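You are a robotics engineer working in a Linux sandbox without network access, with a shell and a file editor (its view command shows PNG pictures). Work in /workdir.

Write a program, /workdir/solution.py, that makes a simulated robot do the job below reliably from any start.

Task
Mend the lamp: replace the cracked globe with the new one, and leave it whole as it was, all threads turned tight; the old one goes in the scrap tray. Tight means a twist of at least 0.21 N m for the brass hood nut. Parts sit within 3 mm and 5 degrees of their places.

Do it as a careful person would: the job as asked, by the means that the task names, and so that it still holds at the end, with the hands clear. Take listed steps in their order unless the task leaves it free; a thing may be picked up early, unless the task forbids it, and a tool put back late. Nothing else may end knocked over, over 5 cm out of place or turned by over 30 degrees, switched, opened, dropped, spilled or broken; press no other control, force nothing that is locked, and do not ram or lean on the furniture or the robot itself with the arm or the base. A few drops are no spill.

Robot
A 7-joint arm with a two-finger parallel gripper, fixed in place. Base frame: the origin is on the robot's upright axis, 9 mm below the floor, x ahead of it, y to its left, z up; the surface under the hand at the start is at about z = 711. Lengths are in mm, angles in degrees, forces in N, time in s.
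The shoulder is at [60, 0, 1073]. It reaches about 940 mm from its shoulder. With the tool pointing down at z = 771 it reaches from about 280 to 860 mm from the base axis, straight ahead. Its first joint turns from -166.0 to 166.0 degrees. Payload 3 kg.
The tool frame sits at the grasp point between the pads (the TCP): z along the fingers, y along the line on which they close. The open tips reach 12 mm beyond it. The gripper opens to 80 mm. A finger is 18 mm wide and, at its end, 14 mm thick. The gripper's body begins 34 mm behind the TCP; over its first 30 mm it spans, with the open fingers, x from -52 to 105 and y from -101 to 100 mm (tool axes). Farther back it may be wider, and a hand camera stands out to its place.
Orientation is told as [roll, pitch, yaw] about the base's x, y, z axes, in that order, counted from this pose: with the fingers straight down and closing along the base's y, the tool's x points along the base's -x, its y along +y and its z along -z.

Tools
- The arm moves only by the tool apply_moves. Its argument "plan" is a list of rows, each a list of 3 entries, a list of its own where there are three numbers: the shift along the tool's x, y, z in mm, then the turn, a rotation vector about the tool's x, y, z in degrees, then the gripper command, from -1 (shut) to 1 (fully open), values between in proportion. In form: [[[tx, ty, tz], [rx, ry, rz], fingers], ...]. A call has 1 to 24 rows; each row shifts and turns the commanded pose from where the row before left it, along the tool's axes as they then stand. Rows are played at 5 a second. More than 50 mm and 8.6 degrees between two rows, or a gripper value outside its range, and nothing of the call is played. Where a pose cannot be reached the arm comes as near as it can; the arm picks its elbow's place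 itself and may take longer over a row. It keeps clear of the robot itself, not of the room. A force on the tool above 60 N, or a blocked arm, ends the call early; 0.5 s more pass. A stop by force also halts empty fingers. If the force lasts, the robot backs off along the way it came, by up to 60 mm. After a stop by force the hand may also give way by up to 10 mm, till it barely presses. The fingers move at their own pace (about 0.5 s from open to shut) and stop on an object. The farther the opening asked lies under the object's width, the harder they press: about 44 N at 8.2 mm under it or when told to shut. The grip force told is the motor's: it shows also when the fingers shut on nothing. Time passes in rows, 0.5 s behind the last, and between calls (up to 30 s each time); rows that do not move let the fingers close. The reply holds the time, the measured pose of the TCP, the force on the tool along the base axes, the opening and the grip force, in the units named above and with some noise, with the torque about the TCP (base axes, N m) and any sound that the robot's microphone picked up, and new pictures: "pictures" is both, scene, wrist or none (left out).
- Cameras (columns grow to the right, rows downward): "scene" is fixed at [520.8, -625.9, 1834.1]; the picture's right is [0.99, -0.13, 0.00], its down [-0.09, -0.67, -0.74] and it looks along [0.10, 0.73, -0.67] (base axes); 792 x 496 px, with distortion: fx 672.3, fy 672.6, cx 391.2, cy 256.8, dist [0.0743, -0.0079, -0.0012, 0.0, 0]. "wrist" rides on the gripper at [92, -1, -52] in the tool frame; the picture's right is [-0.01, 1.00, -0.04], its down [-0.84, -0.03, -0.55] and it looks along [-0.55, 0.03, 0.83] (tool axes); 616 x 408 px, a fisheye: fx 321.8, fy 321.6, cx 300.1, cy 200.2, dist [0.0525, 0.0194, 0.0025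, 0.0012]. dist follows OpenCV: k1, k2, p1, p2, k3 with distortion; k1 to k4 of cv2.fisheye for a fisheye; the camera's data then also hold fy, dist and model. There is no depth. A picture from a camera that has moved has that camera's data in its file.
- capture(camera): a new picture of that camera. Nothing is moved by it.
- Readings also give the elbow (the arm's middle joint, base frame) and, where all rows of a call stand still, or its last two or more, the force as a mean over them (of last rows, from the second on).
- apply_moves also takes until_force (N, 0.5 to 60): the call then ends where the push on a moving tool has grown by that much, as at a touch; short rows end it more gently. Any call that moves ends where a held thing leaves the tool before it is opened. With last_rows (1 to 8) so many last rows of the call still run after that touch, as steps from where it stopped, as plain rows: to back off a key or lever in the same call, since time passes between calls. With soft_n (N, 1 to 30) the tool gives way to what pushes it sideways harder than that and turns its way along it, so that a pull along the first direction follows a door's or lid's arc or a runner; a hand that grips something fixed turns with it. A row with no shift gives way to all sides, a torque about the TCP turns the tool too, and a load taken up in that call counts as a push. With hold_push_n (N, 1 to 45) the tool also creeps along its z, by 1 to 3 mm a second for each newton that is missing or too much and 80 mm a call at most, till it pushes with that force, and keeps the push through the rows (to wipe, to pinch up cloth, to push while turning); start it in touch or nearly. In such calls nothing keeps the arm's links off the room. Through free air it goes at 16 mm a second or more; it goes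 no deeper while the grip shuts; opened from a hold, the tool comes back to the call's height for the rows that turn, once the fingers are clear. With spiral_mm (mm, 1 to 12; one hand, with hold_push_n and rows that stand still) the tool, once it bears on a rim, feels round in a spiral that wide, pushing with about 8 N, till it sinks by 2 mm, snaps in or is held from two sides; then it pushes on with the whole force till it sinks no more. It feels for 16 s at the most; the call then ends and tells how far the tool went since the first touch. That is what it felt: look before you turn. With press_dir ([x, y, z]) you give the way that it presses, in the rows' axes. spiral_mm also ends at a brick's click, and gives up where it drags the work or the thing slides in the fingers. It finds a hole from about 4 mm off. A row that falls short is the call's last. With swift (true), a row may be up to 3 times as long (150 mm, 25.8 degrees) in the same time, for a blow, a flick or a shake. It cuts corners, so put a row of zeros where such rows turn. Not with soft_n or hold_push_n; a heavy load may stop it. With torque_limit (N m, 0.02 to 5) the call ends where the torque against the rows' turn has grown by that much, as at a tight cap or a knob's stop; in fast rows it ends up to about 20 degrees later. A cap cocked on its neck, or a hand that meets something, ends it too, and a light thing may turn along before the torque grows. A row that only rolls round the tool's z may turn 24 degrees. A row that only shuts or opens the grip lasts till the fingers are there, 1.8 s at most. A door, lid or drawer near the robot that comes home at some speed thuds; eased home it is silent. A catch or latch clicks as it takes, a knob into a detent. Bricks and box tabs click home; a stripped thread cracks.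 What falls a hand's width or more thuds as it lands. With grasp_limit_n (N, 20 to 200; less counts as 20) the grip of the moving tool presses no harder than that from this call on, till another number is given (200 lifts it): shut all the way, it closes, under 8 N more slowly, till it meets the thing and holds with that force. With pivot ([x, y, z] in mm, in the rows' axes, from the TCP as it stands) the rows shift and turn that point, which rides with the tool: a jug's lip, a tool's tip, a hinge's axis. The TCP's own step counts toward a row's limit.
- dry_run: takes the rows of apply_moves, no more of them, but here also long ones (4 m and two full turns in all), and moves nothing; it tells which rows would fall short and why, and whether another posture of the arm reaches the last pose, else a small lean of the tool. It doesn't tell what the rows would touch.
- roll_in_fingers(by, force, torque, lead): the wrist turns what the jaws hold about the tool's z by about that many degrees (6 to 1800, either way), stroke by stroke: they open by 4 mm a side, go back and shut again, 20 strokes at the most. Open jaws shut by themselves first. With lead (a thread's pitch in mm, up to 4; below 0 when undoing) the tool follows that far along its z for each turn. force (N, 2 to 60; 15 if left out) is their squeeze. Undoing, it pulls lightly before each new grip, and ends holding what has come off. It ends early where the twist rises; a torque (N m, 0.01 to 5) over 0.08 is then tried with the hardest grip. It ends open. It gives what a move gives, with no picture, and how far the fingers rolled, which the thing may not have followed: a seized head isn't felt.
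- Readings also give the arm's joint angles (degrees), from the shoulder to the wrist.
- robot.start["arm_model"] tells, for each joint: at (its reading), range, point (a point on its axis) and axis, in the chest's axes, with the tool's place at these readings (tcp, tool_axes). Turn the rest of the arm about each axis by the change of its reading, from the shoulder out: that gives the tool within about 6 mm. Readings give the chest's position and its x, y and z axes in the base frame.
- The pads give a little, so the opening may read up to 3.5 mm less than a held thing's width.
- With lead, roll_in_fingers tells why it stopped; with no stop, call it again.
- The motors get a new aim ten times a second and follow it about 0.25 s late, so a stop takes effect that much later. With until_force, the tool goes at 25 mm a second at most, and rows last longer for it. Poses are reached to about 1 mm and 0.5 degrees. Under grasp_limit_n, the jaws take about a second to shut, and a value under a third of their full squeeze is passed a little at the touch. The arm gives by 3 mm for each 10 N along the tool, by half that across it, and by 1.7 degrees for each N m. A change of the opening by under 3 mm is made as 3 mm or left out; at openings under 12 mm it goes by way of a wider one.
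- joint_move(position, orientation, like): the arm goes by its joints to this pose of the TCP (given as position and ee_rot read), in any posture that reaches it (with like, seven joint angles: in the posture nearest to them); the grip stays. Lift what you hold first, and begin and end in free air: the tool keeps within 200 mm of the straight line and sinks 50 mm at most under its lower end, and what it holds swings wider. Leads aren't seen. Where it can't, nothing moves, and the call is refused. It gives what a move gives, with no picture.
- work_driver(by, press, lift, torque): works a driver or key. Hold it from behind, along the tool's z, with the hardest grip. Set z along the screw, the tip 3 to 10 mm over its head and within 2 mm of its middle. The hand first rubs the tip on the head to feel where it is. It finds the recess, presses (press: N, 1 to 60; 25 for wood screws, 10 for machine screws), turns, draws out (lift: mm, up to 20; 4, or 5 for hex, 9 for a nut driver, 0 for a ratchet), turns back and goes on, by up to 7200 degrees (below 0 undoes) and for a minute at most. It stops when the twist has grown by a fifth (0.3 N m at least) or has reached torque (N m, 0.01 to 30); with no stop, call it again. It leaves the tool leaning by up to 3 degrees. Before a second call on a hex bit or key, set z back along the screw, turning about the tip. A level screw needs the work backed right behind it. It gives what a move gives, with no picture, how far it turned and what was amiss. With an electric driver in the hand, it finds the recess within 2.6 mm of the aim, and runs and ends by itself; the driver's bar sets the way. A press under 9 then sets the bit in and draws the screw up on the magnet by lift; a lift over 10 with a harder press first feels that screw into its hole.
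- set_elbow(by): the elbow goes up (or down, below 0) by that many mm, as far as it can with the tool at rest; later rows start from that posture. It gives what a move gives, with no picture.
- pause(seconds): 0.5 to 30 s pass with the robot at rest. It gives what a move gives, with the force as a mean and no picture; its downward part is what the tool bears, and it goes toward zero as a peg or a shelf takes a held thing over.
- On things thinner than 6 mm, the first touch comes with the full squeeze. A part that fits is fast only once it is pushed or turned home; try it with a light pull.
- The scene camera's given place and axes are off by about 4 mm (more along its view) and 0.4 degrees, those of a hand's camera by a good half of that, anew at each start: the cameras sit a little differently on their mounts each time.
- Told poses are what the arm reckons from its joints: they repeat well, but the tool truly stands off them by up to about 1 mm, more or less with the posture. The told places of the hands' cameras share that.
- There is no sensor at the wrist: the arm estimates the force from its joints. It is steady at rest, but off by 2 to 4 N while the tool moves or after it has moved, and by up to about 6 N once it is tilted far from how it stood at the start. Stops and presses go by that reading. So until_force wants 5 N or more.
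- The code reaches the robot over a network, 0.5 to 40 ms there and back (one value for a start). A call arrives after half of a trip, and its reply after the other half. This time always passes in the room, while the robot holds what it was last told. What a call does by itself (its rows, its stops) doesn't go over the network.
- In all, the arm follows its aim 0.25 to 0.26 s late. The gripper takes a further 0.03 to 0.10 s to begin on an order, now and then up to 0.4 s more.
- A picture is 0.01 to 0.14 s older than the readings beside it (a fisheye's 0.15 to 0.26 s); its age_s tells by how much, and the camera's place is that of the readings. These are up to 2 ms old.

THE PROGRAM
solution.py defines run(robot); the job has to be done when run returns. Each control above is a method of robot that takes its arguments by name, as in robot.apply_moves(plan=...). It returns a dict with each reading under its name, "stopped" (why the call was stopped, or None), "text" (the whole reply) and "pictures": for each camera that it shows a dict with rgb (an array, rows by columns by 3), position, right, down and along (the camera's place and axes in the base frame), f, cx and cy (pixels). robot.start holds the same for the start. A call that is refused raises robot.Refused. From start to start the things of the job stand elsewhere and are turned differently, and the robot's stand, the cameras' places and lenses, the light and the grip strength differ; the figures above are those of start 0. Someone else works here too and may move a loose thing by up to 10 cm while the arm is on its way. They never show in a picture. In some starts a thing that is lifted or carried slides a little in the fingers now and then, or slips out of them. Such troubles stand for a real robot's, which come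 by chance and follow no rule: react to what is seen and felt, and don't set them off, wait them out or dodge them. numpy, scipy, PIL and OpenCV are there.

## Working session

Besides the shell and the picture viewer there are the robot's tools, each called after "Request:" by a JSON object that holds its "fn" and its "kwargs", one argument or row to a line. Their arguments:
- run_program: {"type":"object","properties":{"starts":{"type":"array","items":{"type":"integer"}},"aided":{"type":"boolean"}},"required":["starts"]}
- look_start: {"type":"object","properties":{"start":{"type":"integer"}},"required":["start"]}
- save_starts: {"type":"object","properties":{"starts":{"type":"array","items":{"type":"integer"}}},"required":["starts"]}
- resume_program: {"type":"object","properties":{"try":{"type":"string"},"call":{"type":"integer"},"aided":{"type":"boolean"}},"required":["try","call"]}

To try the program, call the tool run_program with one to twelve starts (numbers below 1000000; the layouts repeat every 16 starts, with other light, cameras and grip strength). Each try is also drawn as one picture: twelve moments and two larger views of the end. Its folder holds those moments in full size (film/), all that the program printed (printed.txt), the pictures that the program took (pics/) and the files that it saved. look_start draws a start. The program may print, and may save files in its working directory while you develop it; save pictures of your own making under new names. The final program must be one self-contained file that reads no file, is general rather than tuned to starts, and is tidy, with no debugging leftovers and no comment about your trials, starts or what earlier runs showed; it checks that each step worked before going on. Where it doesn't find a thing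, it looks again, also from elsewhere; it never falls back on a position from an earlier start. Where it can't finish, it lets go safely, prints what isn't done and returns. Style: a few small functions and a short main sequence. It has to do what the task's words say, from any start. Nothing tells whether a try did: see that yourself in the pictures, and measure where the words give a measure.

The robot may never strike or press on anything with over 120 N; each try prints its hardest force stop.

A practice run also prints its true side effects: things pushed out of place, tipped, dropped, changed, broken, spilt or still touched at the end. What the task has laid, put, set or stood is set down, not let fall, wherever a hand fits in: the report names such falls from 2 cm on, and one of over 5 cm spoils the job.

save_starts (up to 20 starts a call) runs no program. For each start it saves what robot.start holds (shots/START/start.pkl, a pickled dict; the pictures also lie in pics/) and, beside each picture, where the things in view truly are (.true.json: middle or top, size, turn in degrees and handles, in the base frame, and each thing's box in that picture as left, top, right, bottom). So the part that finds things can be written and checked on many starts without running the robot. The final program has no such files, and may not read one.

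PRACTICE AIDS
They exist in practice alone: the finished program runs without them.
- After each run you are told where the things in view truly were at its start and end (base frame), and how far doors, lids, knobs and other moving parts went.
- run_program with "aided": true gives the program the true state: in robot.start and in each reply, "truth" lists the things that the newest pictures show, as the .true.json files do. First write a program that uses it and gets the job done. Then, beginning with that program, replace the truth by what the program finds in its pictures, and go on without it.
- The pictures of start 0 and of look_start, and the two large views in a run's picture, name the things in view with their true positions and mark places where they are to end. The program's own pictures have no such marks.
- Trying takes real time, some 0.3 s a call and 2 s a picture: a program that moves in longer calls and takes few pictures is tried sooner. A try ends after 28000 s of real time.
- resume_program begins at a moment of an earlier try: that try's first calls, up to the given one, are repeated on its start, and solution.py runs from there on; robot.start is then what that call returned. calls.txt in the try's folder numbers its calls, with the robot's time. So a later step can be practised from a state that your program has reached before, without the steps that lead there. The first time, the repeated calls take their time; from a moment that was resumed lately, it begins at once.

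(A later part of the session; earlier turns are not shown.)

View /workdir/pics/m_w.png

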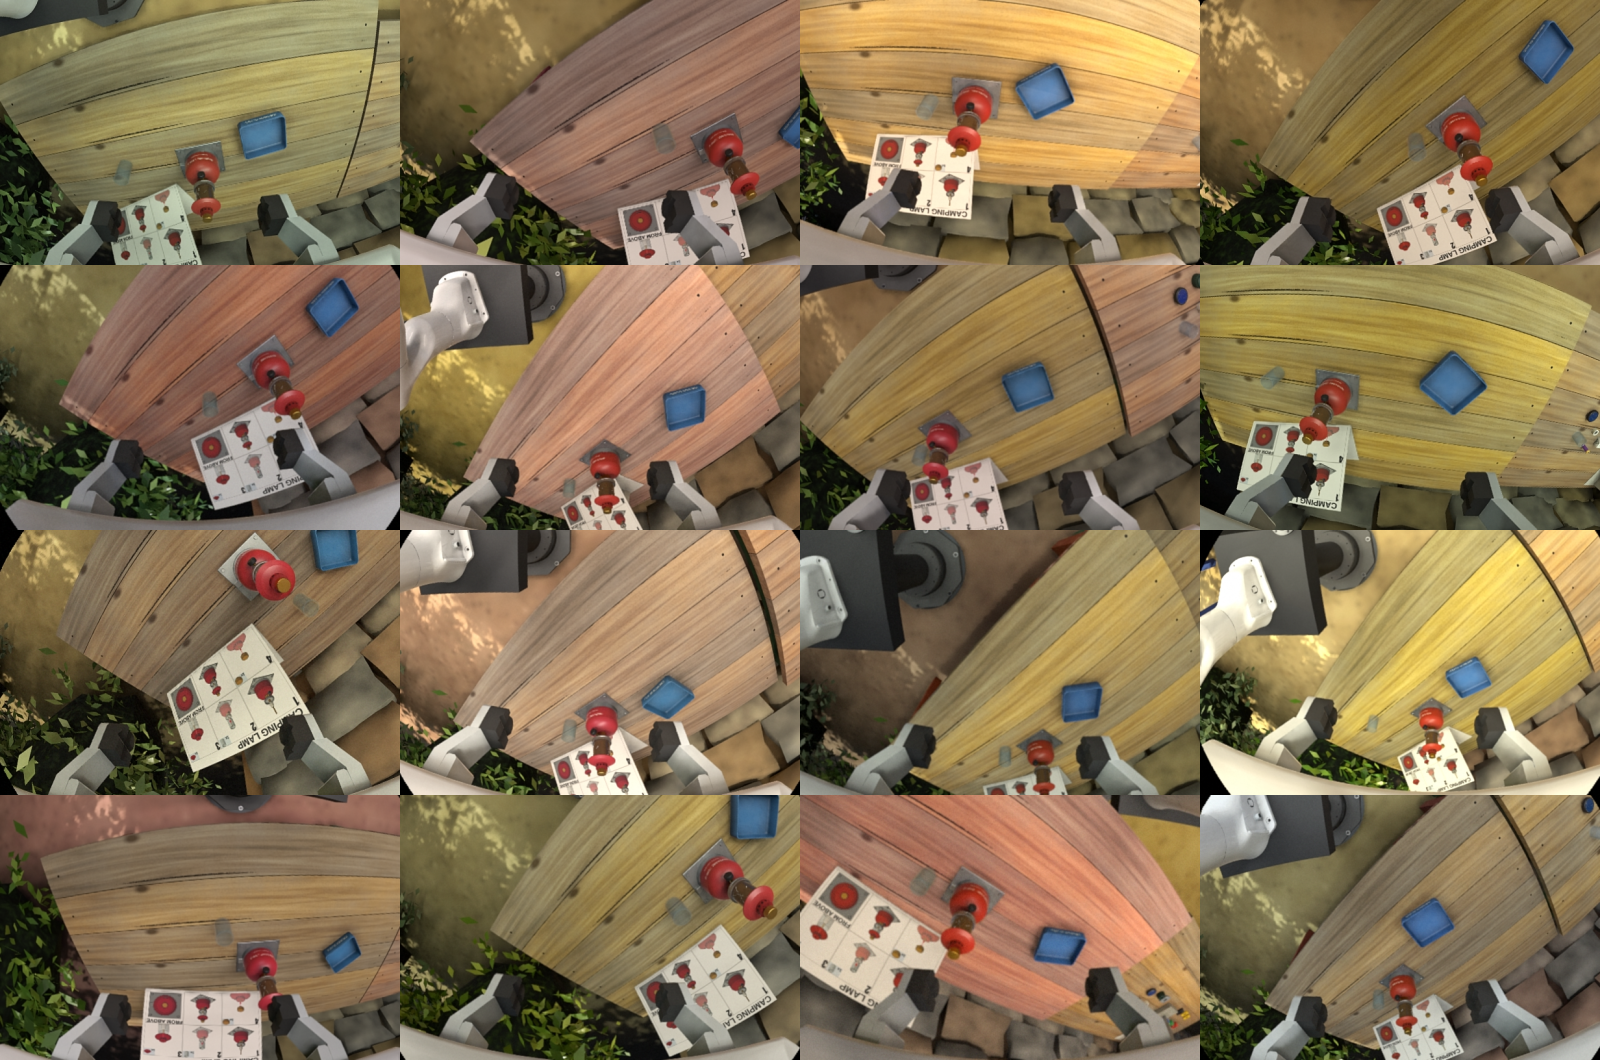

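View /workdir/pics/z.png

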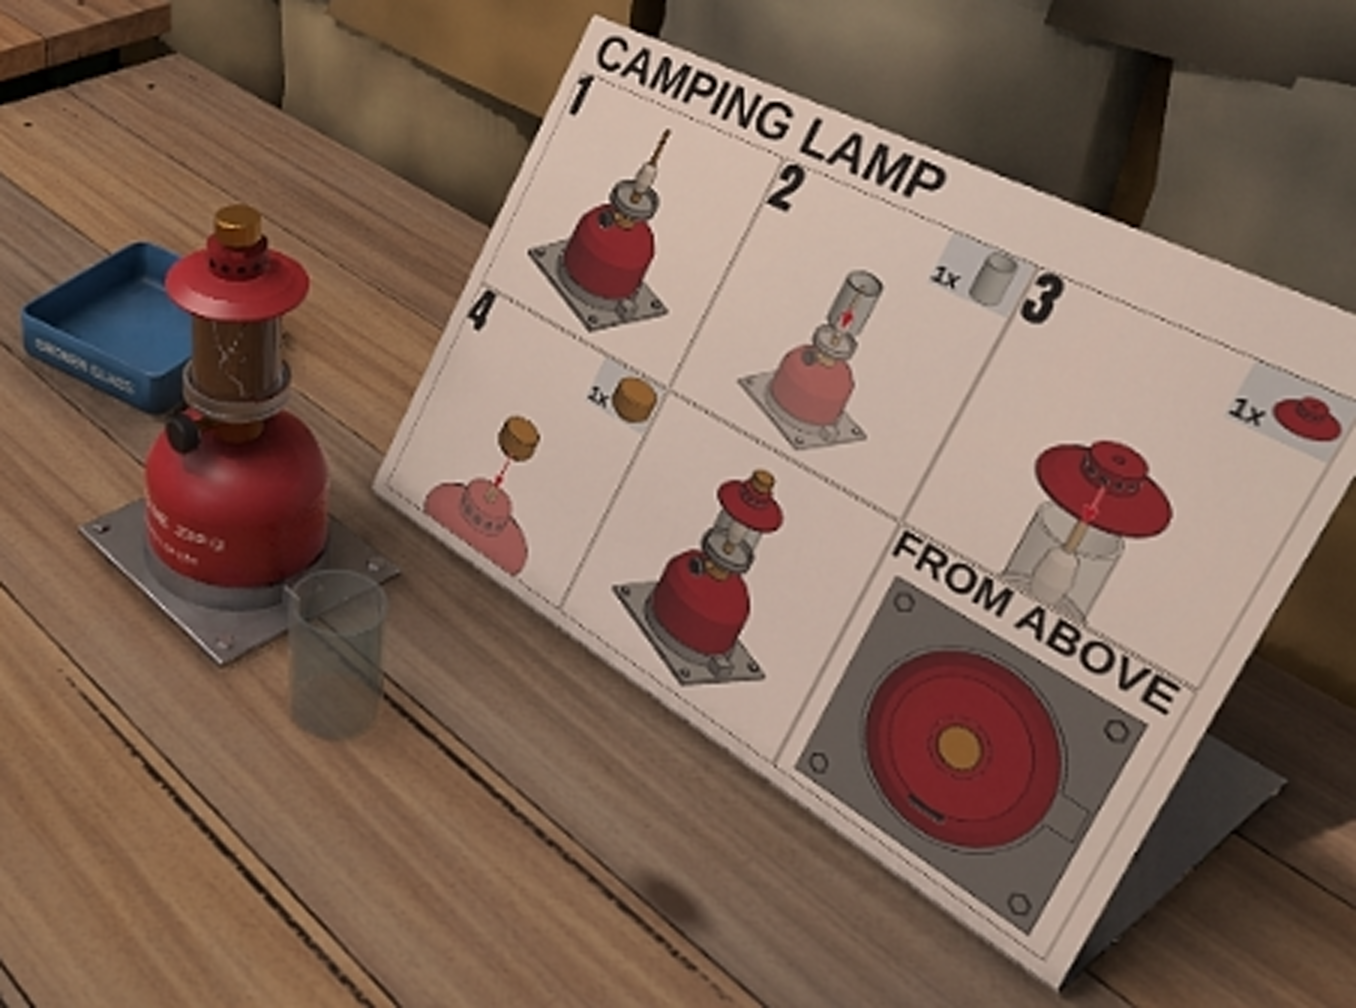

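```bash
mkdir -p /workdir/dev && cd /workdir && cat > dev/base.py <<'EOF'
import numpy as np, cv2, pickle
from scipy.spatial.transform import Rotation as Rot
DOWN = np.diag([-1.0, 1.0, -1.0])
def ori(yaw, pitch=0.0):
    return Rot.from_euler('yz', [pitch, yaw], degrees=True).as_matrix() @ DOWN
class Arm:
    def __init__(s, robot):
        s.robot = robot; s.r = robot.start; s.fingers = 1.0 if robot.start['grasp_force']<1 else -1.0
    @property
    def p(s): return np.array(s.r['position'], float)
    @property
    def R(s): return Rot.from_euler('xyz', s.r['ee_rot'], degrees=True).as_matrix() @ DOWN
    def call(s, name, **kw):
        s.r = getattr(s.robot, name)(**kw); r = s.r
        extra=[l for l in r['text'].split('\n') if l.split(':')[0] not in ('time','position','ee_rot','ft_force','wrist_torque','grip_width','grasp_force','joint angles','elbow','chest position','chest axes')]
        print(name, {k:v for k,v in kw.items() if k!='plan'}, 't',r['time'], 'p',r['position'], r['ee_rot'], 'F',r['ft_force'], 'T',r['wrist_torque'], 'w',r['grip_width'], r['grasp_force'], 'q7',r['joint angles'][6], r['stopped'], extra)
        return r
    def rows(s, p, R=None, step=40.0):
        R0 = s.R; R = R0 if R is None else R
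        d = np.asarray(p, float) - s.p
        rv = Rot.from_matrix(R0.T @ R).as_rotvec()
        n = max(1, int(np.ceil(max(np.linalg.norm(d) / step, np.degrees(np.linalg.norm(rv)) / 8.0))))
        return [[((R0 @ Rot.from_rotvec(rv * i / n).as_matrix()).T @ d / n).tolist(), np.degrees(rv / n).tolist(), s.fingers] for i in range(n)]
    def move(s, p, R=None, step=40.0, **kw):
        print('  -> goal', np.round(p,1))
        while True:
            rows = s.rows(p, R, step)
            r = s.call('apply_moves', plan=rows[:24], **kw)
            if len(rows) <= 24 or r['stopped']: return r
    def grip(s, width, **kw):
        s.fingers = float(np.clip(width / 40 - 1, -1, 1))
        return s.call('apply_moves', plan=[[[0,0,0],[0,0,0],s.fingers]]*3, **kw)
    def snap(s, cam='wrist'):
        r = s.robot.capture(camera=cam)
        s.truth = {t['name']: t for t in r.get('truth', [])} if isinstance(r.get('truth', []), list) else r['truth']
        return r['pictures'][cam]
EOF
cat dev/base.py > solution.py; cat >> solution.py <<'EOF'
def run(robot):
    print(robot.start['truth'])
    T = robot.start['truth']
    if isinstance(T, dict): T = T['things']
    T = {t['name']: t for t in T}
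    a = Arm(robot)
    nut = np.array(T['brass hood nut']['centre']); az = np.degrees(np.arctan2(nut[1], nut[0]-60))
    tz = T['new globe']['foot_top_z'][0]
    rad = np.array([np.cos(np.radians(az)), np.sin(np.radians(az)), 0]); lat = np.array([-rad[1], rad[0], 0]); Z=np.array([0,0,1.])
    a.move(nut + 150*Z - 100*rad, ori(az)); a.snap(); print(a.truth)
    a.move(nut + 10*Z - 100*rad, ori(az,-25)); a.snap()
    a.move(nut + 60*Z - 50*rad, ori(az)); a.snap()
    a.move(nut + 50*Z, ori(az+70)); a.snap()
    a.move(nut + 50*Z, ori(az-70)); a.snap()
    a.move(nut + 50*Z, ori(az)); a.snap()
    a.move(nut + 50*Z, ori(az))
    a.move(nut + 50*Z, ori(az))
    a.grip(45)
    a.move(nut + 6*Z, ori(az), step=15); a.snap()
    a.grip(0, grasp_limit_n=20); a.snap()
    for i in range(3):
        r=a.call('roll_in_fingers', by=-1800, force=20, lead=-1.5, torque=0.6)
        print(r['text']); a.snap(); print(a.truth.get('brass hood nut'))
        if r['grasp_force']>1: break
    a.snap('scene')
EOF
```

```text
(no output)
```

Request:
{"fn": "run_program", "kwargs": {
  "starts": [0],
  "aided": true
}}

```text
start 0: the program ran to its end; ended at 181 s after 26 calls; force stops 0; side effects: mend nut is still touched; picture: runs/002_start0/film.png
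truly, at the start (base frame, mm): new globe middle [641.0, 189.0, 747.0], turned -40.0 degrees; lamp hood middle [628.0, 452.0, 914.0], turned -79.0 degrees; brass hood nut middle [628.0, 452.0, 936.0], turned -79.0 degrees; cracked globe middle [628.0, 452.0, 871.0], turned -79.0 degrees; scrap tray top [525.0, 643.0, 715.0], turned -73.0 degrees
truly, at the end (base frame, mm): new globe middle [641.0, 189.0, 747.0], turned -40.0 degrees; lamp hood middle [628.0, 452.0, 914.0], turned -79.0 degrees; brass hood nut middle [628.0, 451.0, 947.0], turned 128.0 degrees; cracked globe middle [628.0, 452.0, 871.0], turned -79.0 degrees; scrap tray top [525.0, 643.0, 715.0], turned -73.0 degrees; scrap tray middle [525.0, 643.0, 728.0], turned -73.0 degrees; leaflet middle [923.0, 242.0, 843.0], turned -58.0 degrees
627.6, 451.7, 945.7] [0.2, -0.4, -121.2] F [-0.6, -0.5, 0.5] T [0.04, -0.14, -0.09] w 39.1 0.0 q7 -185.9 None ['mean force: [-0.67, -0.47, 0.47]', 'fingers rolled: -920.0', 'strokes: 6']
time: 86.6
position: [627.6, 451.7, 945.7]
ee_rot: [0.2, -0.4, -121.2]
ft_force: [-0.6, -0.5, 0.5]
mean force: [-0.67, -0.47, 0.47]
wrist_torque: [0.04, -0.14, -0.09]
grip_width: 39.1
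grasp_force: 0.0
joint angles: [11.9, 45.3, 37.2, 78.9, -28.5, 65.5, -185.9]
elbow: [315.0, 104.9, 1249.1]
chest position: [0.0, 0.0, 1072.9]
chest axes: [[1.0, 0.0, 0.0], [0.0, 1.0, 0.0], [0.0, 0.0, 1.0]]
fingers rolled: -920.0
strokes: 6
{'name': 'brass hood nut', 'centre': [628.0, 452.0, 939.0], 'size': [26.0, 26.0, 17.0], 'yaw': 118.0, 'tilt': 0, 'foot_top_z': [930.0, 947.0]}
roll_in_fingers {'by': -1800, 'force': 20, 'lead': -1.5, 'torque': 0.6} t 162.7 p [628.0, 452.0, 948.6] [0.4, 0.1, -111.9] F [1.4, 1.2, -0.2] T [-0.11, 0.16, 0.13] w 38.8 0.0 q7 -193.3 None ['mean force: [1.41, 1.24, -0.19]', 'fingers rolled: -910.0', 'strokes: 6']
time: 162.7
position: [628.0, 452.0, 948.6]
ee_rot: [0.4, 0.1, -111.9]
ft_force: [1.4, 1.2, -0.2]
mean force: [1.41, 1.24, -0.19]
wrist_torque: [-0.11, 0.16, 0.13]
grip_width: 38.8
grasp_force: 0.0
joint angles: [8.8, 46.6, 41.9, 79.2, -32.4, 66.1, -193.3]
elbow: [320.2, 96.0, 1244.9]
chest position: [0.0, 0.0, 1072.9]
chest axes: [[1.0, 0.0, 0.0], [0.0, 1.0, 0.0], [0.0, 0.0, 1.0]]
fingers rolled: -910.0
strokes: 6
{'name': 'brass hood nut', 'centre': [628.0, 452.0, 941.0], 'size': [26.0, 26.0, 17.0], 'yaw': -52.0, 'tilt': 0, 'foot_top_z': [933.0, 950.0]}
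roll_in_fingers {'by': -1800, 'force': 20, 'lead': -1.5, 'torque': 0.6} t 180.5 p [628.1, 451.5, 953.7] [0.4, 0.3, -112.0] F [-0.4, -1.5, -2.2] T [0.21, 0.07, -0.09] w 25.1 16.9 q7 -193.3 it has come off its thread and is still held ['fingers rolled: -180.0', 'strokes: 2', 'stopped: it has come off its thread and is still held']
time: 180.5
position: [628.1, 451.5, 953.7]
ee_rot: [0.4, 0.3, -112.0]
ft_force: [-0.4, -1.5, -2.2]
wrist_torque: [0.21, 0.07, -0.09]
grip_width: 25.1
grasp_force: 16.9
joint angles: [8.5, 46.2, 42.4, 79.3, -32.4, 66.4, -193.3]
elbow: [319.0, 94.9, 1248.0]
chest position: [0.0, 0.0, 1072.9]
chest axes: [[1.0, 0.0, 0.0], [0.0, 1.0, 0.0], [0.0, 0.0, 1.0]]
fingers rolled: -180.0
strokes: 2
stopped: it has come off its thread and is still held
{'name': 'brass hood nut', 'centre': [628.0, 451.0, 947.0], 'size': [26.0, 26.0, 17.0], 'yaw': 128.0, 'tilt': 2, 'foot_top_z': [938.0, 956.0]}
```

```bash
cd /workdir && ls runs/002_start0 runs/002_start0/pics && head -c 7000 runs/002_start0/printed.txt | cut -c1-1500; cat > dev/mont.py <<'EOF'
import sys,cv2,numpy as np
def mont(files,out,cols=3,scale=1.0,crop=None):
    ims=[cv2.imread(f) if isinstance(f,str) else f for f in files]
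    if crop: ims=[i[crop[1]:crop[3],crop[0]:crop[2]] for i in ims]
    h,w=ims[0].shape[:2]; sz=(int(w*scale),int(h*scale))
    ims=[cv2.resize(i,sz,interpolation=cv2.INTER_AREA if scale<1 else cv2.INTER_CUBIC) for i in ims]
    while len(ims)%cols: ims.append(np.zeros_like(ims[0]))
    cv2.imwrite(out,np.vstack([np.hstack(ims[k:k+cols]) for k in range(0,len(ims),cols)]))
if __name__=='__main__':
    mont(sys.argv[3:],'/workdir/pics/z.png',int(sys.argv[1]),float(sys.argv[2]))
EOF
python3 dev/mont.py 3 0.85 $(ls runs/002_start0/pics/*wrist.png | head -9)
```

```text
runs/002_start0:
calls.txt
film
film.png
pics
printed.txt
solution.py

runs/002_start0/pics:
000_scene.json
000_scene.png
000_wrist.json
000_wrist.png
002_wrist.json
002_wrist.png
004_wrist.json
004_wrist.png
006_wrist.json
006_wrist.png
009_wrist.json
009_wrist.png
011_wrist.json
011_wrist.png
014_wrist.json
014_wrist.png
019_wrist.json
019_wrist.png
022_wrist.json
022_wrist.png
025_wrist.json
025_wrist.png
028_wrist.json
028_wrist.png
031_wrist.json
031_wrist.png
032_scene.json
032_scene.png
[{'name': 'new globe', 'centre': [641.0, 189.0, 747.0], 'size': [52.0, 52.0, 73.0], 'yaw': -40.0, 'tilt': 0, 'foot_top_z': [711.0, 784.0]}, {'name': 'lamp hood', 'centre': [628.0, 452.0, 914.0], 'size': [80.0, 80.0, 26.0], 'yaw': -79.0, 'tilt': 0, 'foot_top_z': [901.0, 927.0]}, {'name': 'brass hood nut', 'centre': [628.0, 452.0, 936.0], 'size': [26.0, 26.0, 17.0], 'yaw': -79.0, 'tilt': 0, 'foot_top_z': [927.0, 945.0]}, {'name': 'cracked globe', 'centre': [628.0, 452.0, 871.0], 'size': [52.0, 52.0, 73.0], 'yaw': -79.0, 'tilt': 0, 'foot_top_z': [834.0, 907.0]}, {'name': 'scrap tray', 'top': [525.0, 643.0, 715.0], 'size': [128.0, 117.0], 'yaw': -73.0}]
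  -> goal [ 549.8  389.7 1086. ]
apply_moves {} t 2.1 p [550.3, 389.8, 1086.2] [0.3, 0.1, 38.7] F [-1.4, -1.2, 1.6] T [0.14, -0.25, 0.15] w 80.0 0.1 q7 -2.2 None ["joints allow a turn about the tool's z of: [120.0, -210.0]"]
{'new globe': {'name': 'new globe', 'centre': [641.0, 189.0, 747.0], 'size': [52.0, 52.0, 73.0], 'yaw': -40.0, 'tilt': 0, 'foot_top_z': [711.0, 784.0]}, 'lamp hood': {'name': 'lamp hood', 'centre': [628.0, 452.0, 914.0], 'size': [80.0, 80.0, 26.0], 'yaw': -79.0, 'tilt': 0, 'foot_top_z': [901.0, 927.0]}, 'brass hood nut': {'name': 'brass hood nut', 'centre': [628.0, 452.0, 936.0], 'size': [26.0, 26.0, 17.0], 'yaw': -79.0, 'tilt': 0, 'foot_top_z': [927.0, 945.0]}, 'cracked globe': {'name': 'cracked globe', 'centre': [628.0, 452.0, 871.0], 'size': [52.0, 52.0, 73.0], 'yaw': -79.0, 'tilt': 0, 'foot_top_z': [834.0, 907.0]}, 'scrap tray': {'name': 'scrap tray', 'centre': [525.0, 643.0, 728.0], 'size': [142.0, 131.0, 35.0], 'yaw': -73.0, 'tilt': 0, 'foot_top_z': [711.0, 746.0]}}
  -> goal [549.8 389.7 946. ]
apply_moves {} t 3.5 p [550.1, 388.9, 946.3] [-0.4, -25.1, 38.6] F [1.0, -1.6, 0.9] T [0.06, 0.06, 0.11] w 80.0 0.1 q7 -7.1 None ["joints allow a turn about the tool's z of: [160.0, -250.0]"]
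  -> goal [588.9 420.9 996. ]
apply_moves {} t 4.9 p [588.4, 420.8, 995.3] [0.3, -0.1, 38.6] F [0.1, -1.2, -0.9] T [0.16, 0.09, 0.25] w 80.0 0.0 q7 -4.1 None ["joints allow a turn about the tool's z of: [130.0, -220.0]"]
  -> goal [628. 452. 986.]
apply_moves {} t 7.2 p [628.2, 452.2, 986.5] [0.3, 0.4, 108.4] F [-1.0, -2.7, 2.0] T [0.31, -0.26, 0.17] w 80.0 0.0 q7 -69.8 None ["joints allow a turn about the tool's z of: [200.0, -150.0]"]
  -> goal [628. 452. 986.]
apply_moves {} t 11.4 p [628.0, 451.3, 986.6] [0.2, 0.1, -31.7] F [-0.3, -1.2, 0.7] T [0.13, 0.0, 0.05] w 80.0 0.1 q7 61.9 None ["joints allow a turn about the tool's z of: [60.0, -290.0]"]
  -> goal [628. 452. 986.]
apply_moves {} t 13.8 p [628.7, 452.1, 985.8] [0.0, -0.2, 38.8] F [1.5, 0.4, 0.3] T [-0.1, 0.18, 0.09] w 80.0 0.1 q7 -4.0 None ["joints allow a turn about the tool's z of: [130.0, -220.0]"]
  -> goal [628. 452. 986.]
apply_moves {} t 14.5 p [628.0, 452.9, 985.9] [0.0, -0.2, 38.6] F [1.6, -1.0, -0.2] T [0.05, 0.3, -0.01] w 80.0 0.0 q7 -3.8 None ["joints allow a turn about the tool's z of: [130.0, -220.0]"]
  -> goal [628. 452. 986.]
apply_moves {} t 15.3 p [627.9, 451.7, 985.8] [-0.4, 0.1, 38.5] F [-0.8, 0.4, -0.8] T [-0.06, -0.01, 0.05] w 80.0 0.0 q7 -3.6 None ["joints allow a turn about the tool's z of: [130.0, -220.0]"]
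apply_moves {} t 16.6 p [627.9, 451.8, 985.8] [-0.4, 0.1, 38.1] F [0.5, -0.4, -1.2] T [0.03, 0.01, 0.07] w 45.0 0.1 q7 -3.1 None ['mean force: [0.3, -0.28, -1.15]', "joints allow a turn about the tool's z of: [130.0, -220.0]"]
  -> goal [628. 452. 942.]
apply_moves {} t 17.7 p [627.6, 452.0, 942.3] [0.4, 0.0, 38.6] F [0.5, -1.4, 1.5] T [0.17, 0.11, -0.02] w 45.0 0.1 q7 -5.0 None ["joints allow a turn about the tool's z of: [140.0, -220.0]"]
apply_moves {'grasp_limit_n': 20} t 19.9 p [627.3, 452.1, 942.1] [0.4, 0.1, 38.6] F [0.1, -0.7, -0.2] T [0.15, 0.03, -0.04] w 24.8 17.2 q7 -5.0 None ['mean force: [0.36, -0.99, 0.46]', "joints allow a turn about the tool's z of: [140.0, -220.0]"]
roll_in_fingers {'by': -1800, 'force': 20, 'lead': -1.5, 'torque': 0.6} t 86.6 p [627.6, 451.7, 945.7] [0.2, -0.4, -121.2] F [-0.6, -0.5, 0.5] T [0.04, -0.14, -0.09] w 39.1 0.0 q7 -185.9 None ['mean force: [-0.67, -0.47, 0.47]', 'fingers rolled: -920.0', 'strokes: 6']
time: 86.6
position: [627.6, 451.7, 945.7]
ee_rot: [0.2, -0.4, -121.2]
ft_force: [-0.6, -0.5, 0.5]
mean force: [-0.67, -0.47, 0.47]
wrist_torque: [0.04, -0.14, -0.09]
grip_width: 39.1
grasp_force: 0.0
joint angles: [11.9, 45.3, 37.2, 78.9, -28.5, 65.5, -185.9]
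elbow: [315.0, 104.9, 1249.1]
chest position: [0.0, 0.0, 1072.9]
chest axes: [[1.0, 0.0, 0.0], [0.0, 1.0, 0.0], [0.0, 0.0, 1.0]]
fingers rolled: -920.0
strokes: 6
{'name': 'brass hood nut', 'centre': [628.0, 452.0, 939.0], 'size': [26.0, 26.0, 17.0], 'yaw': 118.0, 'tilt': 0, 'foot_top_z': [930.0, 947.0]}
roll_in_fingers {'by': -1800, 'force': 20, 'lead': -1.5, 'torque': 0.6} t 162.7 p [628.0, 452.0, 948.6] [0.4, 0.1, -111.9] F [1.4, 1.2, -0.2] T [-0.11, 0.16, 0.13] w 38.8 0.0 q7 -193.3 None ['mean force: [1.41, 1.24, -0.19]', 'fingers rolled: -910.0', 'strokes: 6']
time: 162.7
position: [628.0, 452.0, 948.6]
ee_rot: [0.4, 0.1, -111.9]
ft_force: [1.4, 1.2, -0.2]
mean force: [1.41, 1.24, -0.19]
wrist_torque: [-0.11, 0.16, 0.13]
grip_width: 38.8
grasp_force: 0.0
joint angles: [8.8, 46.6, 41.9, 79.2, -32.4, 66.1, -193.3]
elbow: [320.2, 96.0, 1244.9]
chest position: [0.0, 0.0, 1072.9]
chest axes: [[1.0, 0.0, 0.0], [0.0, 1.0, 0.0], [0.0, 0.0, 1.0]]
fingers rolled: -910.0
strokes: 6
{'name': 'brass hood nut', 'centre': [628.0, 452.0, 941.0], 'size': [26.0, 26.0, 17.0], 'yaw': -52.0, 'tilt': 0, 'foot_top_z': [933.0, 950.0]}
roll_in_fingers {'by': -1800, 'force': 20, 'lead': -1.5, 'torque': 0.6} t 180.5 p [628.1, 451.5, 953.7] [0.4, 0.3, -112.0] F [-0.4, -1.5, -2.2] T [0.21, 0.07, -0.09] w 25.1 16.9 q7 -193.3 it has come off its thread and is still held ['fingers rolled: -180.0', 'strokes: 2', 'stopped: it has come off its thread and is still held']
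time: 180.5
position: [628.1, 451.5, 953.7]
ee_rot: [0.4, 0.3, -112.0]
ft_force: [-0.4, -1.5, -2.2]
wrist_torque: [0.21, 0.07, -0.09]
grip_width: 25.1
grasp_force: 16.9
joint angles: [8.5, 46.2, 42.4, 79.3, -32.4, 66.4, -193.3]
elbow: [319.0, 94.9, 1248.0]
chest position: [0.0, 0.0, 1072.9]
chest axes: [[1.0, 0.0, 0.0], [0.0, 1.0, 0.0], [0.0, 0.0, 1.0]]
fingers rolled: -180.0
strokes: 2
stopped: it has come off its thread and is still held
{'name': 'brass hood nut', 'centre': [628.0, 451.0, 947.0], 'size': [26.0, 26.0, 17.0], 'yaw': 128.0, 'tilt': 2, 'foot_top_z': [938.0, 956.0]}
```

View /workdir/pics/z.png

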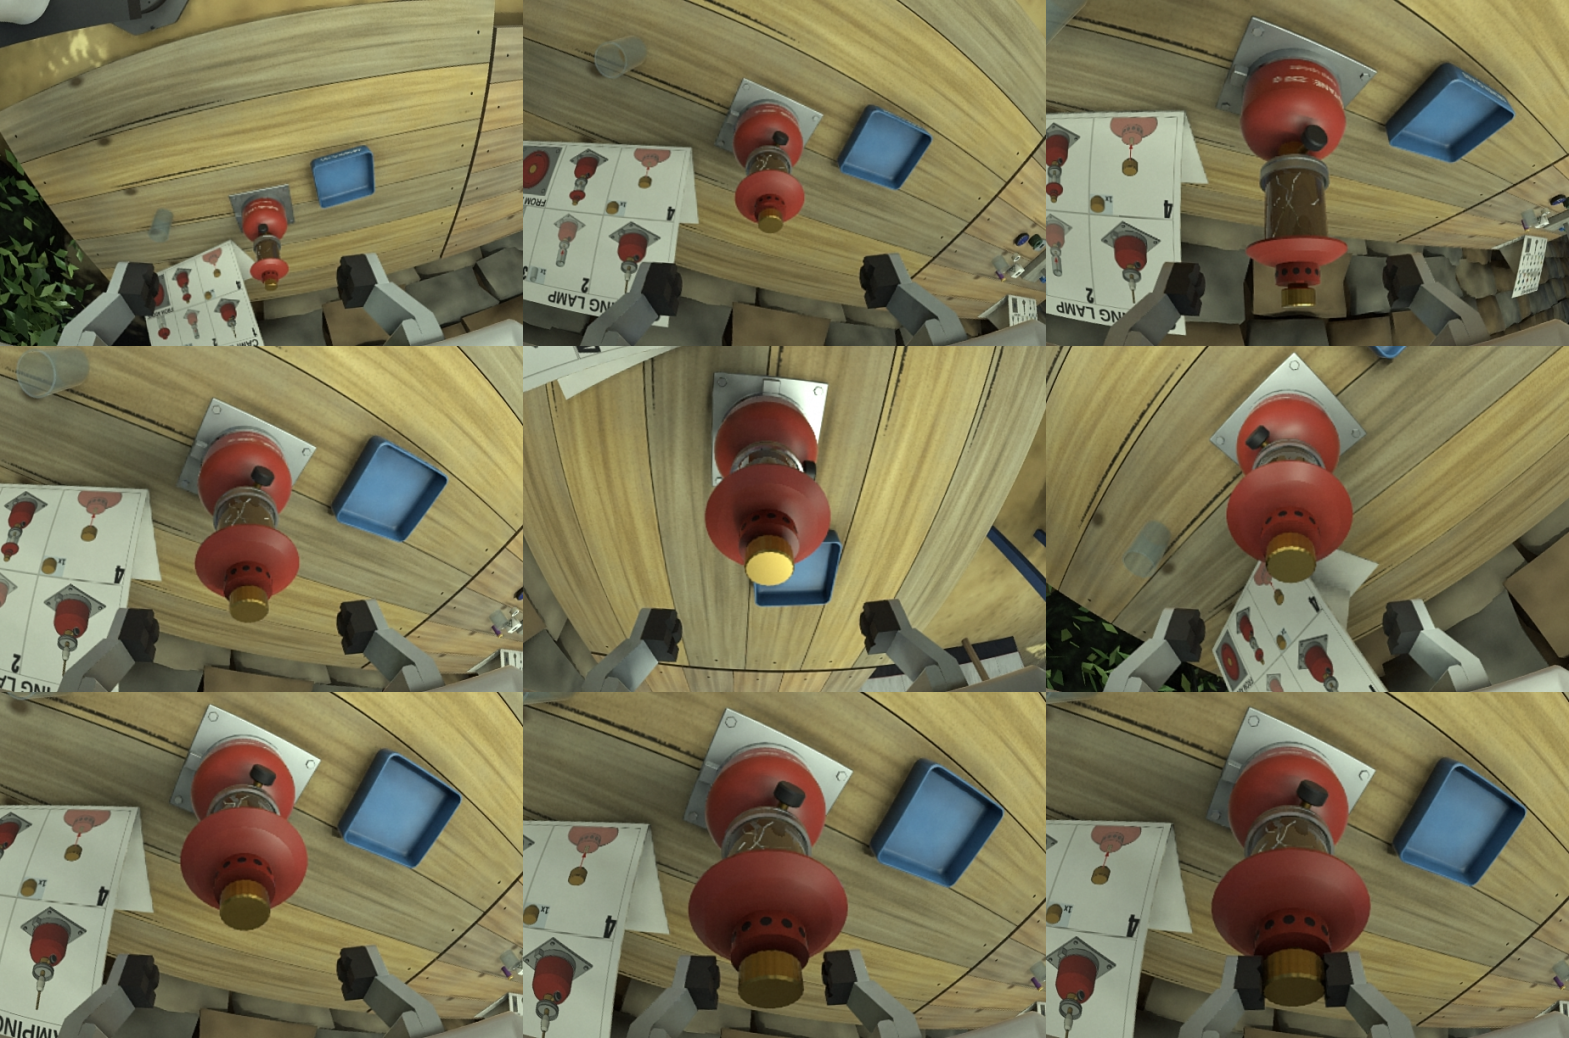

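```bash
cd /workdir && tail -5 runs/002_start0/calls.txt | cut -c1-200; sed -i "s/'chest position','chest axes')\]/'chest position','chest axes') and not l.startswith('joints allow')]/" dev/base.py; cat dev/base.py > solution.py; cat >> solution.py <<'EOF'
def run(robot):
    a = Arm(robot)
    L = np.array([628.,452,0]); az = np.degrees(np.arctan2(L[1], L[0]-60)); tz=711
    rad = np.array([np.cos(np.radians(az)), np.sin(np.radians(az)), 0]); lat = np.array([-rad[1], rad[0], 0]); Z=np.array([0,0,1.])
    def tr(n): print('    TRUTH', a.truth.get(n))
    a.move(a.p+30*Z, step=8)
    a.move(L+990*Z, ori(az)); a.snap(); tr('brass hood nut')
    N = L-170*rad+50*lat; H = L-170*rad-70*lat
    a.move(N+990*Z); a.move(N+(tz+35)*Z)
    a.move(N+(tz+10)*Z, step=2, until_force=5); a.snap(); tr('brass hood nut')
    a.grip(45); a.move(N+(tz+70)*Z); a.snap(); tr('brass hood nut')
    a.move(N+990*Z); a.grip(60); a.move(L+990*Z); a.snap()
    a.move(L+927*Z, ori(az), step=10); a.snap()
    a.grip(0, grasp_limit_n=20); a.snap(); tr('lamp hood')
    a.move(a.p+60*Z, step=5); a.snap(); tr('lamp hood')
    a.move(H+990*Z); a.move(H+(tz+45)*Z)
    a.move(H+(tz+20)*Z, step=2, until_force=5); a.snap(); tr('lamp hood')
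    a.grip(80); a.move(H+(tz+80)*Z); a.snap(); tr('lamp hood')
    a.move(H+990*Z); a.move(L+990*Z); a.snap()
    a.move(L+946*Z - 100*rad, ori(az,-25)); a.snap()
    a.move(L+990*Z, ori(az))
    a.move(L+907*Z, ori(az), step=5, until_force=6); a.snap()
    a.grip(0, grasp_limit_n=20); a.snap(); tr('cracked globe')
    a.move(a.p+120*Z, step=6); a.snap(); tr('cracked globe')
    T=np.array([525.,643,0])
    a.move(T+1027*Z); a.move(T+(tz+95)*Z); a.snap()
    a.move(T+(tz+65)*Z, step=2, until_force=5); a.snap(); tr('cracked globe')
    a.grip(80); a.move(T+(tz+130)*Z); a.snap(); tr('cracked globe')
    a.move(T+990*Z); a.move(L+990*Z); a.snap()
    a.move(L+946*Z - 100*rad, ori(az,-25)); a.snap()
    a.move(L+990*Z - 50*rad, ori(az))
    G=np.array([641.,189,0]); 
    a.move(G+990*Z, ori(18)); a.snap()
    a.move(G+880*Z, ori(18)); a.snap()
    a.move(G+825*Z, ori(18)); a.snap()
    a.snap('scene'); print(a.truth)
EOF
```

```text
22 162.7 s roll_in_fingers
23 162.7 s capture
24 180.5 s roll_in_fingers
25 180.6 s capture
26 180.6 s capture
```

Request:
{"fn": "resume_program", "kwargs": {
  "try": "runs/002_start0",
  "call": 26,
  "aided": true
}}

```text
start 0: the program ran to its end; ended at 242 s after 60 calls; force stops 0; side effects: none; picture: runs/003_start0/film.png
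truly, at the start (base frame, mm): new globe middle [641.0, 189.0, 747.0], turned -40.0 degrees; lamp hood middle [628.0, 452.0, 914.0], turned -79.0 degrees; brass hood nut middle [628.0, 452.0, 936.0], turned -79.0 degrees; cracked globe middle [628.0, 452.0, 871.0], turned -79.0 degrees; scrap tray top [525.0, 643.0, 715.0], turned -73.0 degrees
truly, at the end (base frame, mm): new globe middle [641.0, 189.0, 747.0], turned -40.0 degrees; lamp hood middle [628.0, 452.0, 914.0], turned -79.0 degrees; brass hood nut middle [465.0, 386.0, 719.0], turned 158.0 degrees; cracked globe middle [628.0, 452.0, 871.0], turned -79.0 degrees; scrap tray top [525.0, 643.0, 715.0], turned -73.0 degrees; scrap tray middle [525.0, 643.0, 728.0], turned -73.0 degrees; leaflet middle [923.0, 242.0, 843.0], turned -58.0 degrees
, -0.1] T [0.18, 0.08, 0.1] w 80.0 0.1 q7 -208.5 None []
  -> goal [549.8 389.7 946. ]
apply_moves {} t 239.0 p [627.0, 451.3, 989.8] [0.7, 0.3, -82.4] F [0.1, -1.2, 0.8] T [-0.01, 0.16, 0.0] w 80.0 0.2 q7 -208.8 None ['out of reach, approached as far as the arm can: row 1 (row 1: joint 7 at its end (1 is at the shoulder); short by 6.0 mm and 7.0 degrees)']
  -> goal [588.9 420.9 990. ]
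apply_moves {} t 239.8 p [627.1, 451.1, 989.9] [0.7, 0.3, -82.4] F [0.1, -1.3, 0.9] T [-0.01, 0.17, 0.02] w 80.0 0.1 q7 -208.9 None ['out of reach, approached as far as the arm can: row 1 (row 1: joint 7 at its end (1 is at the shoulder); short by 3.0 mm and 8.0 degrees)']
  -> goal [641. 189. 990.]
apply_moves {} t 240.5 p [627.1, 451.1, 989.9] [0.7, 0.3, -82.4] F [0.2, -1.3, 0.9] T [0.01, 0.2, 0.01] w 80.0 0.0 q7 -208.9 None ['out of reach, approached as far as the arm can: row 1 (row 1: joint 7 at its end (1 is at the shoulder); short by 20.0 mm and 8.0 degrees)']
  -> goal [641. 189. 880.]
apply_moves {} t 241.3 p [627.1, 451.1, 989.9] [0.7, 0.3, -82.4] F [0.1, -1.3, 0.9] T [0.02, 0.18, 0.03] w 80.0 0.0 q7 -208.9 None ['out of reach, approached as far as the arm can: row 1 (row 1: joint 7 at its end (1 is at the shoulder); short by 22.0 mm and 8.0 degrees)']
  -> goal [641. 189. 825.]
apply_moves {} t 242.1 p [627.1, 451.1, 989.9] [0.7, 0.3, -82.4] F [0.2, -1.3, 0.9] T [0.03, 0.19, 0.03] w 80.0 0.0 q7 -208.9 None ['out of reach, approached as far as the arm can: row 1 (row 1: joint 7 at its end (1 is at the shoulder); short by 24.0 mm and 8.0 degrees)']
{'new globe': {'name': 'new globe', 'centre': [641.0, 189.0, 747.0], 'size': [52.0, 52.0, 73.0], 'yaw': -40.0, 'tilt': 0, 'foot_top_z': [711.0, 784.0]}, 'lamp hood': {'name': 'lamp hood', 'centre': [628.0, 452.0, 914.0], 'size': [80.0, 80.0, 26.0], 'yaw': -79.0, 'tilt': 0, 'foot_top_z': [901.0, 927.0]}, 'brass hood nut': {'name': 'brass hood nut', 'centre': [465.0, 386.0, 719.0], 'size': [26.0, 26.0, 17.0], 'yaw': 158.0, 'tilt': 0, 'foot_top_z': [711.0, 728.0]}, 'cracked globe': {'name': 'cracked globe', 'centre': [628.0, 452.0, 871.0], 'size': [52.0, 52.0, 73.0], 'yaw': -79.0, 'tilt': 0, 'foot_top_z': [834.0, 907.0]},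 'scrap tray': {'name': 'scrap tray', 'centre': [525.0, 643.0, 728.0], 'size': [142.0, 131.0, 35.0], 'yaw': -73.0, 'tilt': 0, 'foot_top_z': [711.0, 746.0]}, 'leaflet': {'name': 'leaflet', 'centre': [923.0, 242.0, 843.0], 'size': [398.0, 192.0, 265.0], 'yaw': -58.0, 'tilt': 0, 'foot_top_z': [711.0, 976.0]}}
```

```bash
cd /workdir && head -32 runs/003_start0/printed.txt | cut -c1-330
```

```text
  -> goal [628.  451.6 983.8]
apply_moves {} t 181.9 p [627.5, 451.5, 984.7] [0.4, 0.3, -112.0] F [0.4, 0.5, -1.4] T [-0.01, 0.14, 0.13] w 25.1 16.7 q7 -194.0 None []
  -> goal [628. 452. 990.]
apply_moves {} t 183.8 p [628.2, 451.7, 985.3] [0.5, 0.2, -82.8] F [0.5, -1.4, -1.9] T [0.05, 0.16, -0.07] w 25.1 16.6 q7 -208.7 None ['out of reach, approached as far as the arm can: row 5 (row 5: joint 7 at its end (1 is at the shoulder); short by 0.0 mm and 8.0 degrees)']
    TRUTH {'name': 'brass hood nut', 'centre': [629.0, 451.0, 979.0], 'size': [26.0, 26.0, 17.0], 'yaw': 158.0, 'tilt': 2, 'foot_top_z': [969.0, 988.0]}
  -> goal [463.8 385.3 990. ]
apply_moves {} t 185.3 p [462.7, 383.9, 990.8] [0.6, 0.2, -82.8] F [-0.4, -1.3, -1.2] T [0.21, 0.09, 0.15] w 25.1 16.7 q7 -188.4 None []
  -> goal [463.8 385.3 746. ]
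apply_moves {} t 187.3 p [462.8, 385.3, 744.9] [0.5, 0.2, -82.8] F [-0.8, -0.7, -0.3] T [0.17, 0.05, 0.05] w 25.1 16.7 q7 -186.9 None []
  -> goal [463.8 385.3 721. ]
apply_moves {'until_force': 5} t 190.4 p [464.6, 386.5, 725.6] [0.5, 0.2, -82.8] F [0.9, -1.5, 0.2] T [0.17, 0.09, 0.05] w 24.8 16.7 q7 -186.9 stopped in row 12: the force on the tool changed by as much as was asked; the commanded pose now lies on the row's line, as far along as the tool got ["stopped in row 12: the force on the
    TRUTH {'name': 'brass hood nut', 'centre': [465.0, 386.0, 719.0], 'size': [26.0, 26.0, 17.0], 'yaw': 158.0, 'tilt': 0, 'foot_top_z': [711.0, 728.0]}
apply_moves {} t 191.8 p [464.5, 385.5, 725.8] [0.5, 0.2, -82.8] F [0.5, -1.5, -0.3] T [0.1, 0.1, -0.01] w 45.0 0.1 q7 -186.9 None ['mean force: [0.65, -1.46, -0.11]']
  -> goal [463.8 385.3 781. ]
apply_moves {} t 192.7 p [464.0, 385.4, 781.2] [0.5, 0.2, -82.8] F [1.1, -1.0, -1.9] T [0.1, 0.09, 0.14] w 45.0 0.1 q7 -187.4 None []
    TRUTH {'name': 'brass hood nut', 'centre': [465.0, 386.0, 719.0], 'size': [26.0, 26.0, 17.0], 'yaw': 158.0, 'tilt': 0, 'foot_top_z': [711.0, 728.0]}
  -> goal [463.8 385.3 990. ]
apply_moves {} t 194.5 p [463.7, 385.4, 990.1] [0.5, 0.2, -82.8] F [-1.3, -1.4, 0.1] T [0.22, -0.1, 0.02] w 45.0 0.1 q7 -191.6 None []
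apply_moves {} t 195.8 p [463.6, 385.5, 990.0] [0.5, 0.2, -82.8] F [-0.9, -0.9, 0.9] T [0.14, -0.04, 0.03] w 59.8 0.0 q7 -191.6 None ['mean force: [-0.96, -0.83, 0.94]']
  -> goal [628. 452. 990.]
apply_moves {} t 197.6 p [626.7, 452.6, 990.0] [0.4, 0.4, -82.4] F [-0.7, -2.2, -0.2] T [0.22, -0.17, 0.16] w 59.8 0.1 q7 -209.0 None []
  -> goal [628. 452. 927.]
apply_moves {} t 198.3 p [627.3, 452.1, 989.7] [0.5, 0.2, -82.4] F [-0.2, -0.8, 0.6] T [-0.02, -0.02, -0.03] w 59.8 0.2 q7 -209.0 None ['out of reach, approached as far as the arm can: row 1 (row 1: joint 7 at its end (1 is at the shoulder); short by 4.0 mm and 8.0 degrees)']
apply_moves {'grasp_limit_n': 20} t 202.1 p [627.3, 452.1, 989.8] [0.5, 0.2, -82.8] F [1.1, -0.5, -0.5] T [-0.05, 0.06, 0.05] w 0.0 0.1 q7 -208.5 None ['mean force: [1.02, -0.45, -0.38]']
    TRUTH {'name': 'lamp hood', 'centre': [628.0, 452.0, 914.0], 'size': [80.0, 80.0, 26.0], 'yaw': -79.0, 'tilt': 0, 'foot_top_z': [901.0, 927.0]}
  -> goal [ 627.3  452.1 1049.8]
apply_moves {} t 203.3 p [627.9, 450.8, 1000.1] [0.5, 0.2, -82.8] F [-0.5, 0.1, -0.8] T [-0.01, -0.03, -0.13] w 0.0 0.1 q7 -208.8 None ['out of reach, approached as far as the arm can: row 3 (row 3: joint 7 at its end (1 is at the shoulder); short by 5.0 mm and 0.0 degrees)']
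    TRUTH {'name': 'lamp hood', 'centre': [628.0, 452.0, 914.0], 'size': [80.0, 80.0, 26.0], 'yaw': -79.0, 'tilt': 0, 'foot_top_z': [901.0, 927.0]}
  -> goal [538.6 291.4 990. ]
apply_moves {} t 204.8 p [537.2, 291.8, 990.3] [0.8, 0.3, -82.8] F [0.1, 0.7, -0.7] T [-0.02, 0.13, 0.13] w 0.0 0.1 q7 -200.8 None []
  -> goal [538.6 291.4 756. ]
apply_moves {} t 206.6 p [538.2, 290.8, 756.1] [0.5, 0.1, -82.9] F [0.9, -0.4, -0.4] T [0.07, 0.12, 0.01] w 0.0 0.0 q7 -199.5 None []
```

```bash
cd /workdir && python3 - <<'EOF'
s=open('solution.py').read()
s=s.replace("    a.move(L+990*Z, ori(az)); a.snap(); tr('brass hood nut')\n","""    a.move(L+990*Z, ori(az+100)); a.move(L+990*Z, ori(az)); a.snap(); tr('brass hood nut')
    for d in [(0,0,0)]*3+[(0.3,0,0)]*4+[(-0.3,0,0)]*4+[(0,0.3,0)]*4+[(0,-0.3,0)]*4+[(0,0,-5),(0,0,5)]*2+[(0,5,0),(0,-5,0)]*2+[(5,0,0),(-5,0,0)]*2:
        p=a.p; R=a.R
        a.r=robot.apply_moves(plan=[[list(d),[0,0,0],-1]]); print('STEP',d,np.round(R.T@(a.p-p),1),np.round(R.T@(a.p-L-990*Z),1),a.r['ee_rot'],a.r['joint angles'],a.r['ft_force'])
""")
open('solution.py','w').write(s)
EOF
```

```text
(no output)
```

Request:
{"fn": "resume_program", "kwargs": {
  "try": "runs/002_start0",
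  "call": 26,
  "aided": true
}}

```text
start 0: the program ran to its end; ended at 277 s after 92 calls; force stops 0; side effects: none; picture: runs/004_start0/film.png
truly, at the start (base frame, mm): new globe middle [641.0, 189.0, 747.0], turned -40.0 degrees; lamp hood middle [628.0, 452.0, 914.0], turned -79.0 degrees; brass hood nut middle [628.0, 452.0, 936.0], turned -79.0 degrees; cracked globe middle [628.0, 452.0, 871.0], turned -79.0 degrees; scrap tray top [525.0, 643.0, 715.0], turned -73.0 degrees
truly, at the end (base frame, mm): new globe middle [641.0, 189.0, 747.0], turned -40.0 degrees; lamp hood middle [539.0, 289.0, 724.0], turned -79.0 degrees; brass hood nut middle [465.0, 385.0, 719.0], turned -81.0 degrees; cracked globe middle [525.0, 643.0, 751.0], turned -79.0 degrees; scrap tray top [525.0, 643.0, 715.0], turned -73.0 degrees; leaflet middle [923.0, 242.0, 843.0], turned -58.0 degrees
, 788.0]}
apply_moves {} t 266.2 p [525.2, 643.6, 788.6] [0.0, -0.3, 38.1] F [0.5, -2.4, 2.0] T [0.27, 0.05, 0.12] w 80.0 0.1 q7 18.8 None ['mean force: [0.49, -2.41, 2.03]']
  -> goal [525. 643. 841.]
apply_moves {} t 267.3 p [525.0, 643.1, 840.9] [0.0, -0.3, 38.1] F [1.6, -1.9, 0.9] T [0.07, 0.06, -0.05] w 80.0 0.1 q7 19.0 None []
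    TRUTH {'name': 'cracked globe', 'centre': [525.0, 643.0, 751.0], 'size': [52.0, 52.0, 73.0], 'yaw': -79.0, 'tilt': 0, 'foot_top_z': [715.0, 788.0]}
  -> goal [525. 643. 990.]
apply_moves {} t 268.7 p [525.0, 643.0, 990.2] [0.0, -0.4, 38.2] F [0.9, -0.8, -0.7] T [-0.01, 0.17, 0.03] w 80.0 0.0 q7 18.1 None []
  -> goal [628. 452. 990.]
apply_moves {} t 270.4 p [627.7, 452.2, 989.6] [0.2, -0.3, 38.2] F [-0.1, 0.0, 0.2] T [-0.04, 0.01, 0.04] w 80.0 0.0 q7 2.9 None []
  -> goal [549.8 389.7 946. ]
apply_moves {} t 271.9 p [549.8, 389.4, 946.3] [-0.1, -25.0, 38.5] F [2.8, -0.8, -0.7] T [0.07, 0.23, 0.08] w 80.0 0.2 q7 5.7 None []
  -> goal [588.9 420.9 990. ]
apply_moves {} t 273.3 p [588.6, 421.9, 989.3] [-0.2, 0.3, 38.8] F [-0.9, -2.4, -1.3] T [0.14, -0.17, -0.08] w 80.0 0.1 q7 2.8 None []
  -> goal [641. 189. 990.]
apply_moves {} t 275.0 p [640.6, 188.4, 990.2] [0.3, -0.3, 17.9] F [-1.4, 0.1, -0.3] T [-0.11, -0.1, 0.02] w 80.0 0.1 q7 0.0 None []
  -> goal [641. 189. 880.]
apply_moves {} t 276.2 p [641.7, 188.6, 880.3] [-0.3, 0.1, 17.9] F [-0.5, -1.7, 0.5] T [0.37, 0.0, 0.15] w 80.0 0.1 q7 0.9 None []
  -> goal [641. 189. 825.]
apply_moves {} t 277.1 p [640.3, 189.3, 825.1] [0.2, -0.1, 17.9] F [-1.0, -0.3, -0.6] T [-0.05, -0.01, 0.13] w 80.0 0.1 q7 0.7 None []
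{'new globe': {'name': 'new globe', 'centre': [641.0, 189.0, 747.0], 'size': [52.0, 52.0, 73.0], 'yaw': -40.0, 'tilt': 0, 'foot_top_z': [711.0, 784.0]}, 'lamp hood': {'name': 'lamp hood', 'centre': [539.0, 289.0, 724.0], 'size': [80.0, 80.0, 26.0], 'yaw': -79.0, 'tilt': 0, 'foot_top_z': [711.0, 737.0]}, 'brass hood nut': {'name': 'brass hood nut', 'centre': [465.0, 385.0, 719.0], 'size': [26.0, 26.0, 17.0], 'yaw': -81.0, 'tilt': 0, 'foot_top_z': [711.0, 728.0]}, 'cracked globe': {'name': 'cracked globe', 'centre': [525.0, 643.0, 751.0], 'size': [52.0, 52.0, 73.0], 'yaw': -79.0, 'tilt': 0, 'foot_top_z': [715.0, 788.0]}, 'scrap tray': {'name': 'scrap tray', 'top': [525.0, 643.0, 715.0], 'size': [128.0, 117.0], 'yaw': -73.0}, 'leaflet': {'name': 'leaflet', 'centre': [923.0, 242.0, 843.0], 'size': [398.0, 192.0, 265.0], 'yaw': -58.0, 'tilt': 0, 'foot_top_z': [711.0, 976.0]}}
```

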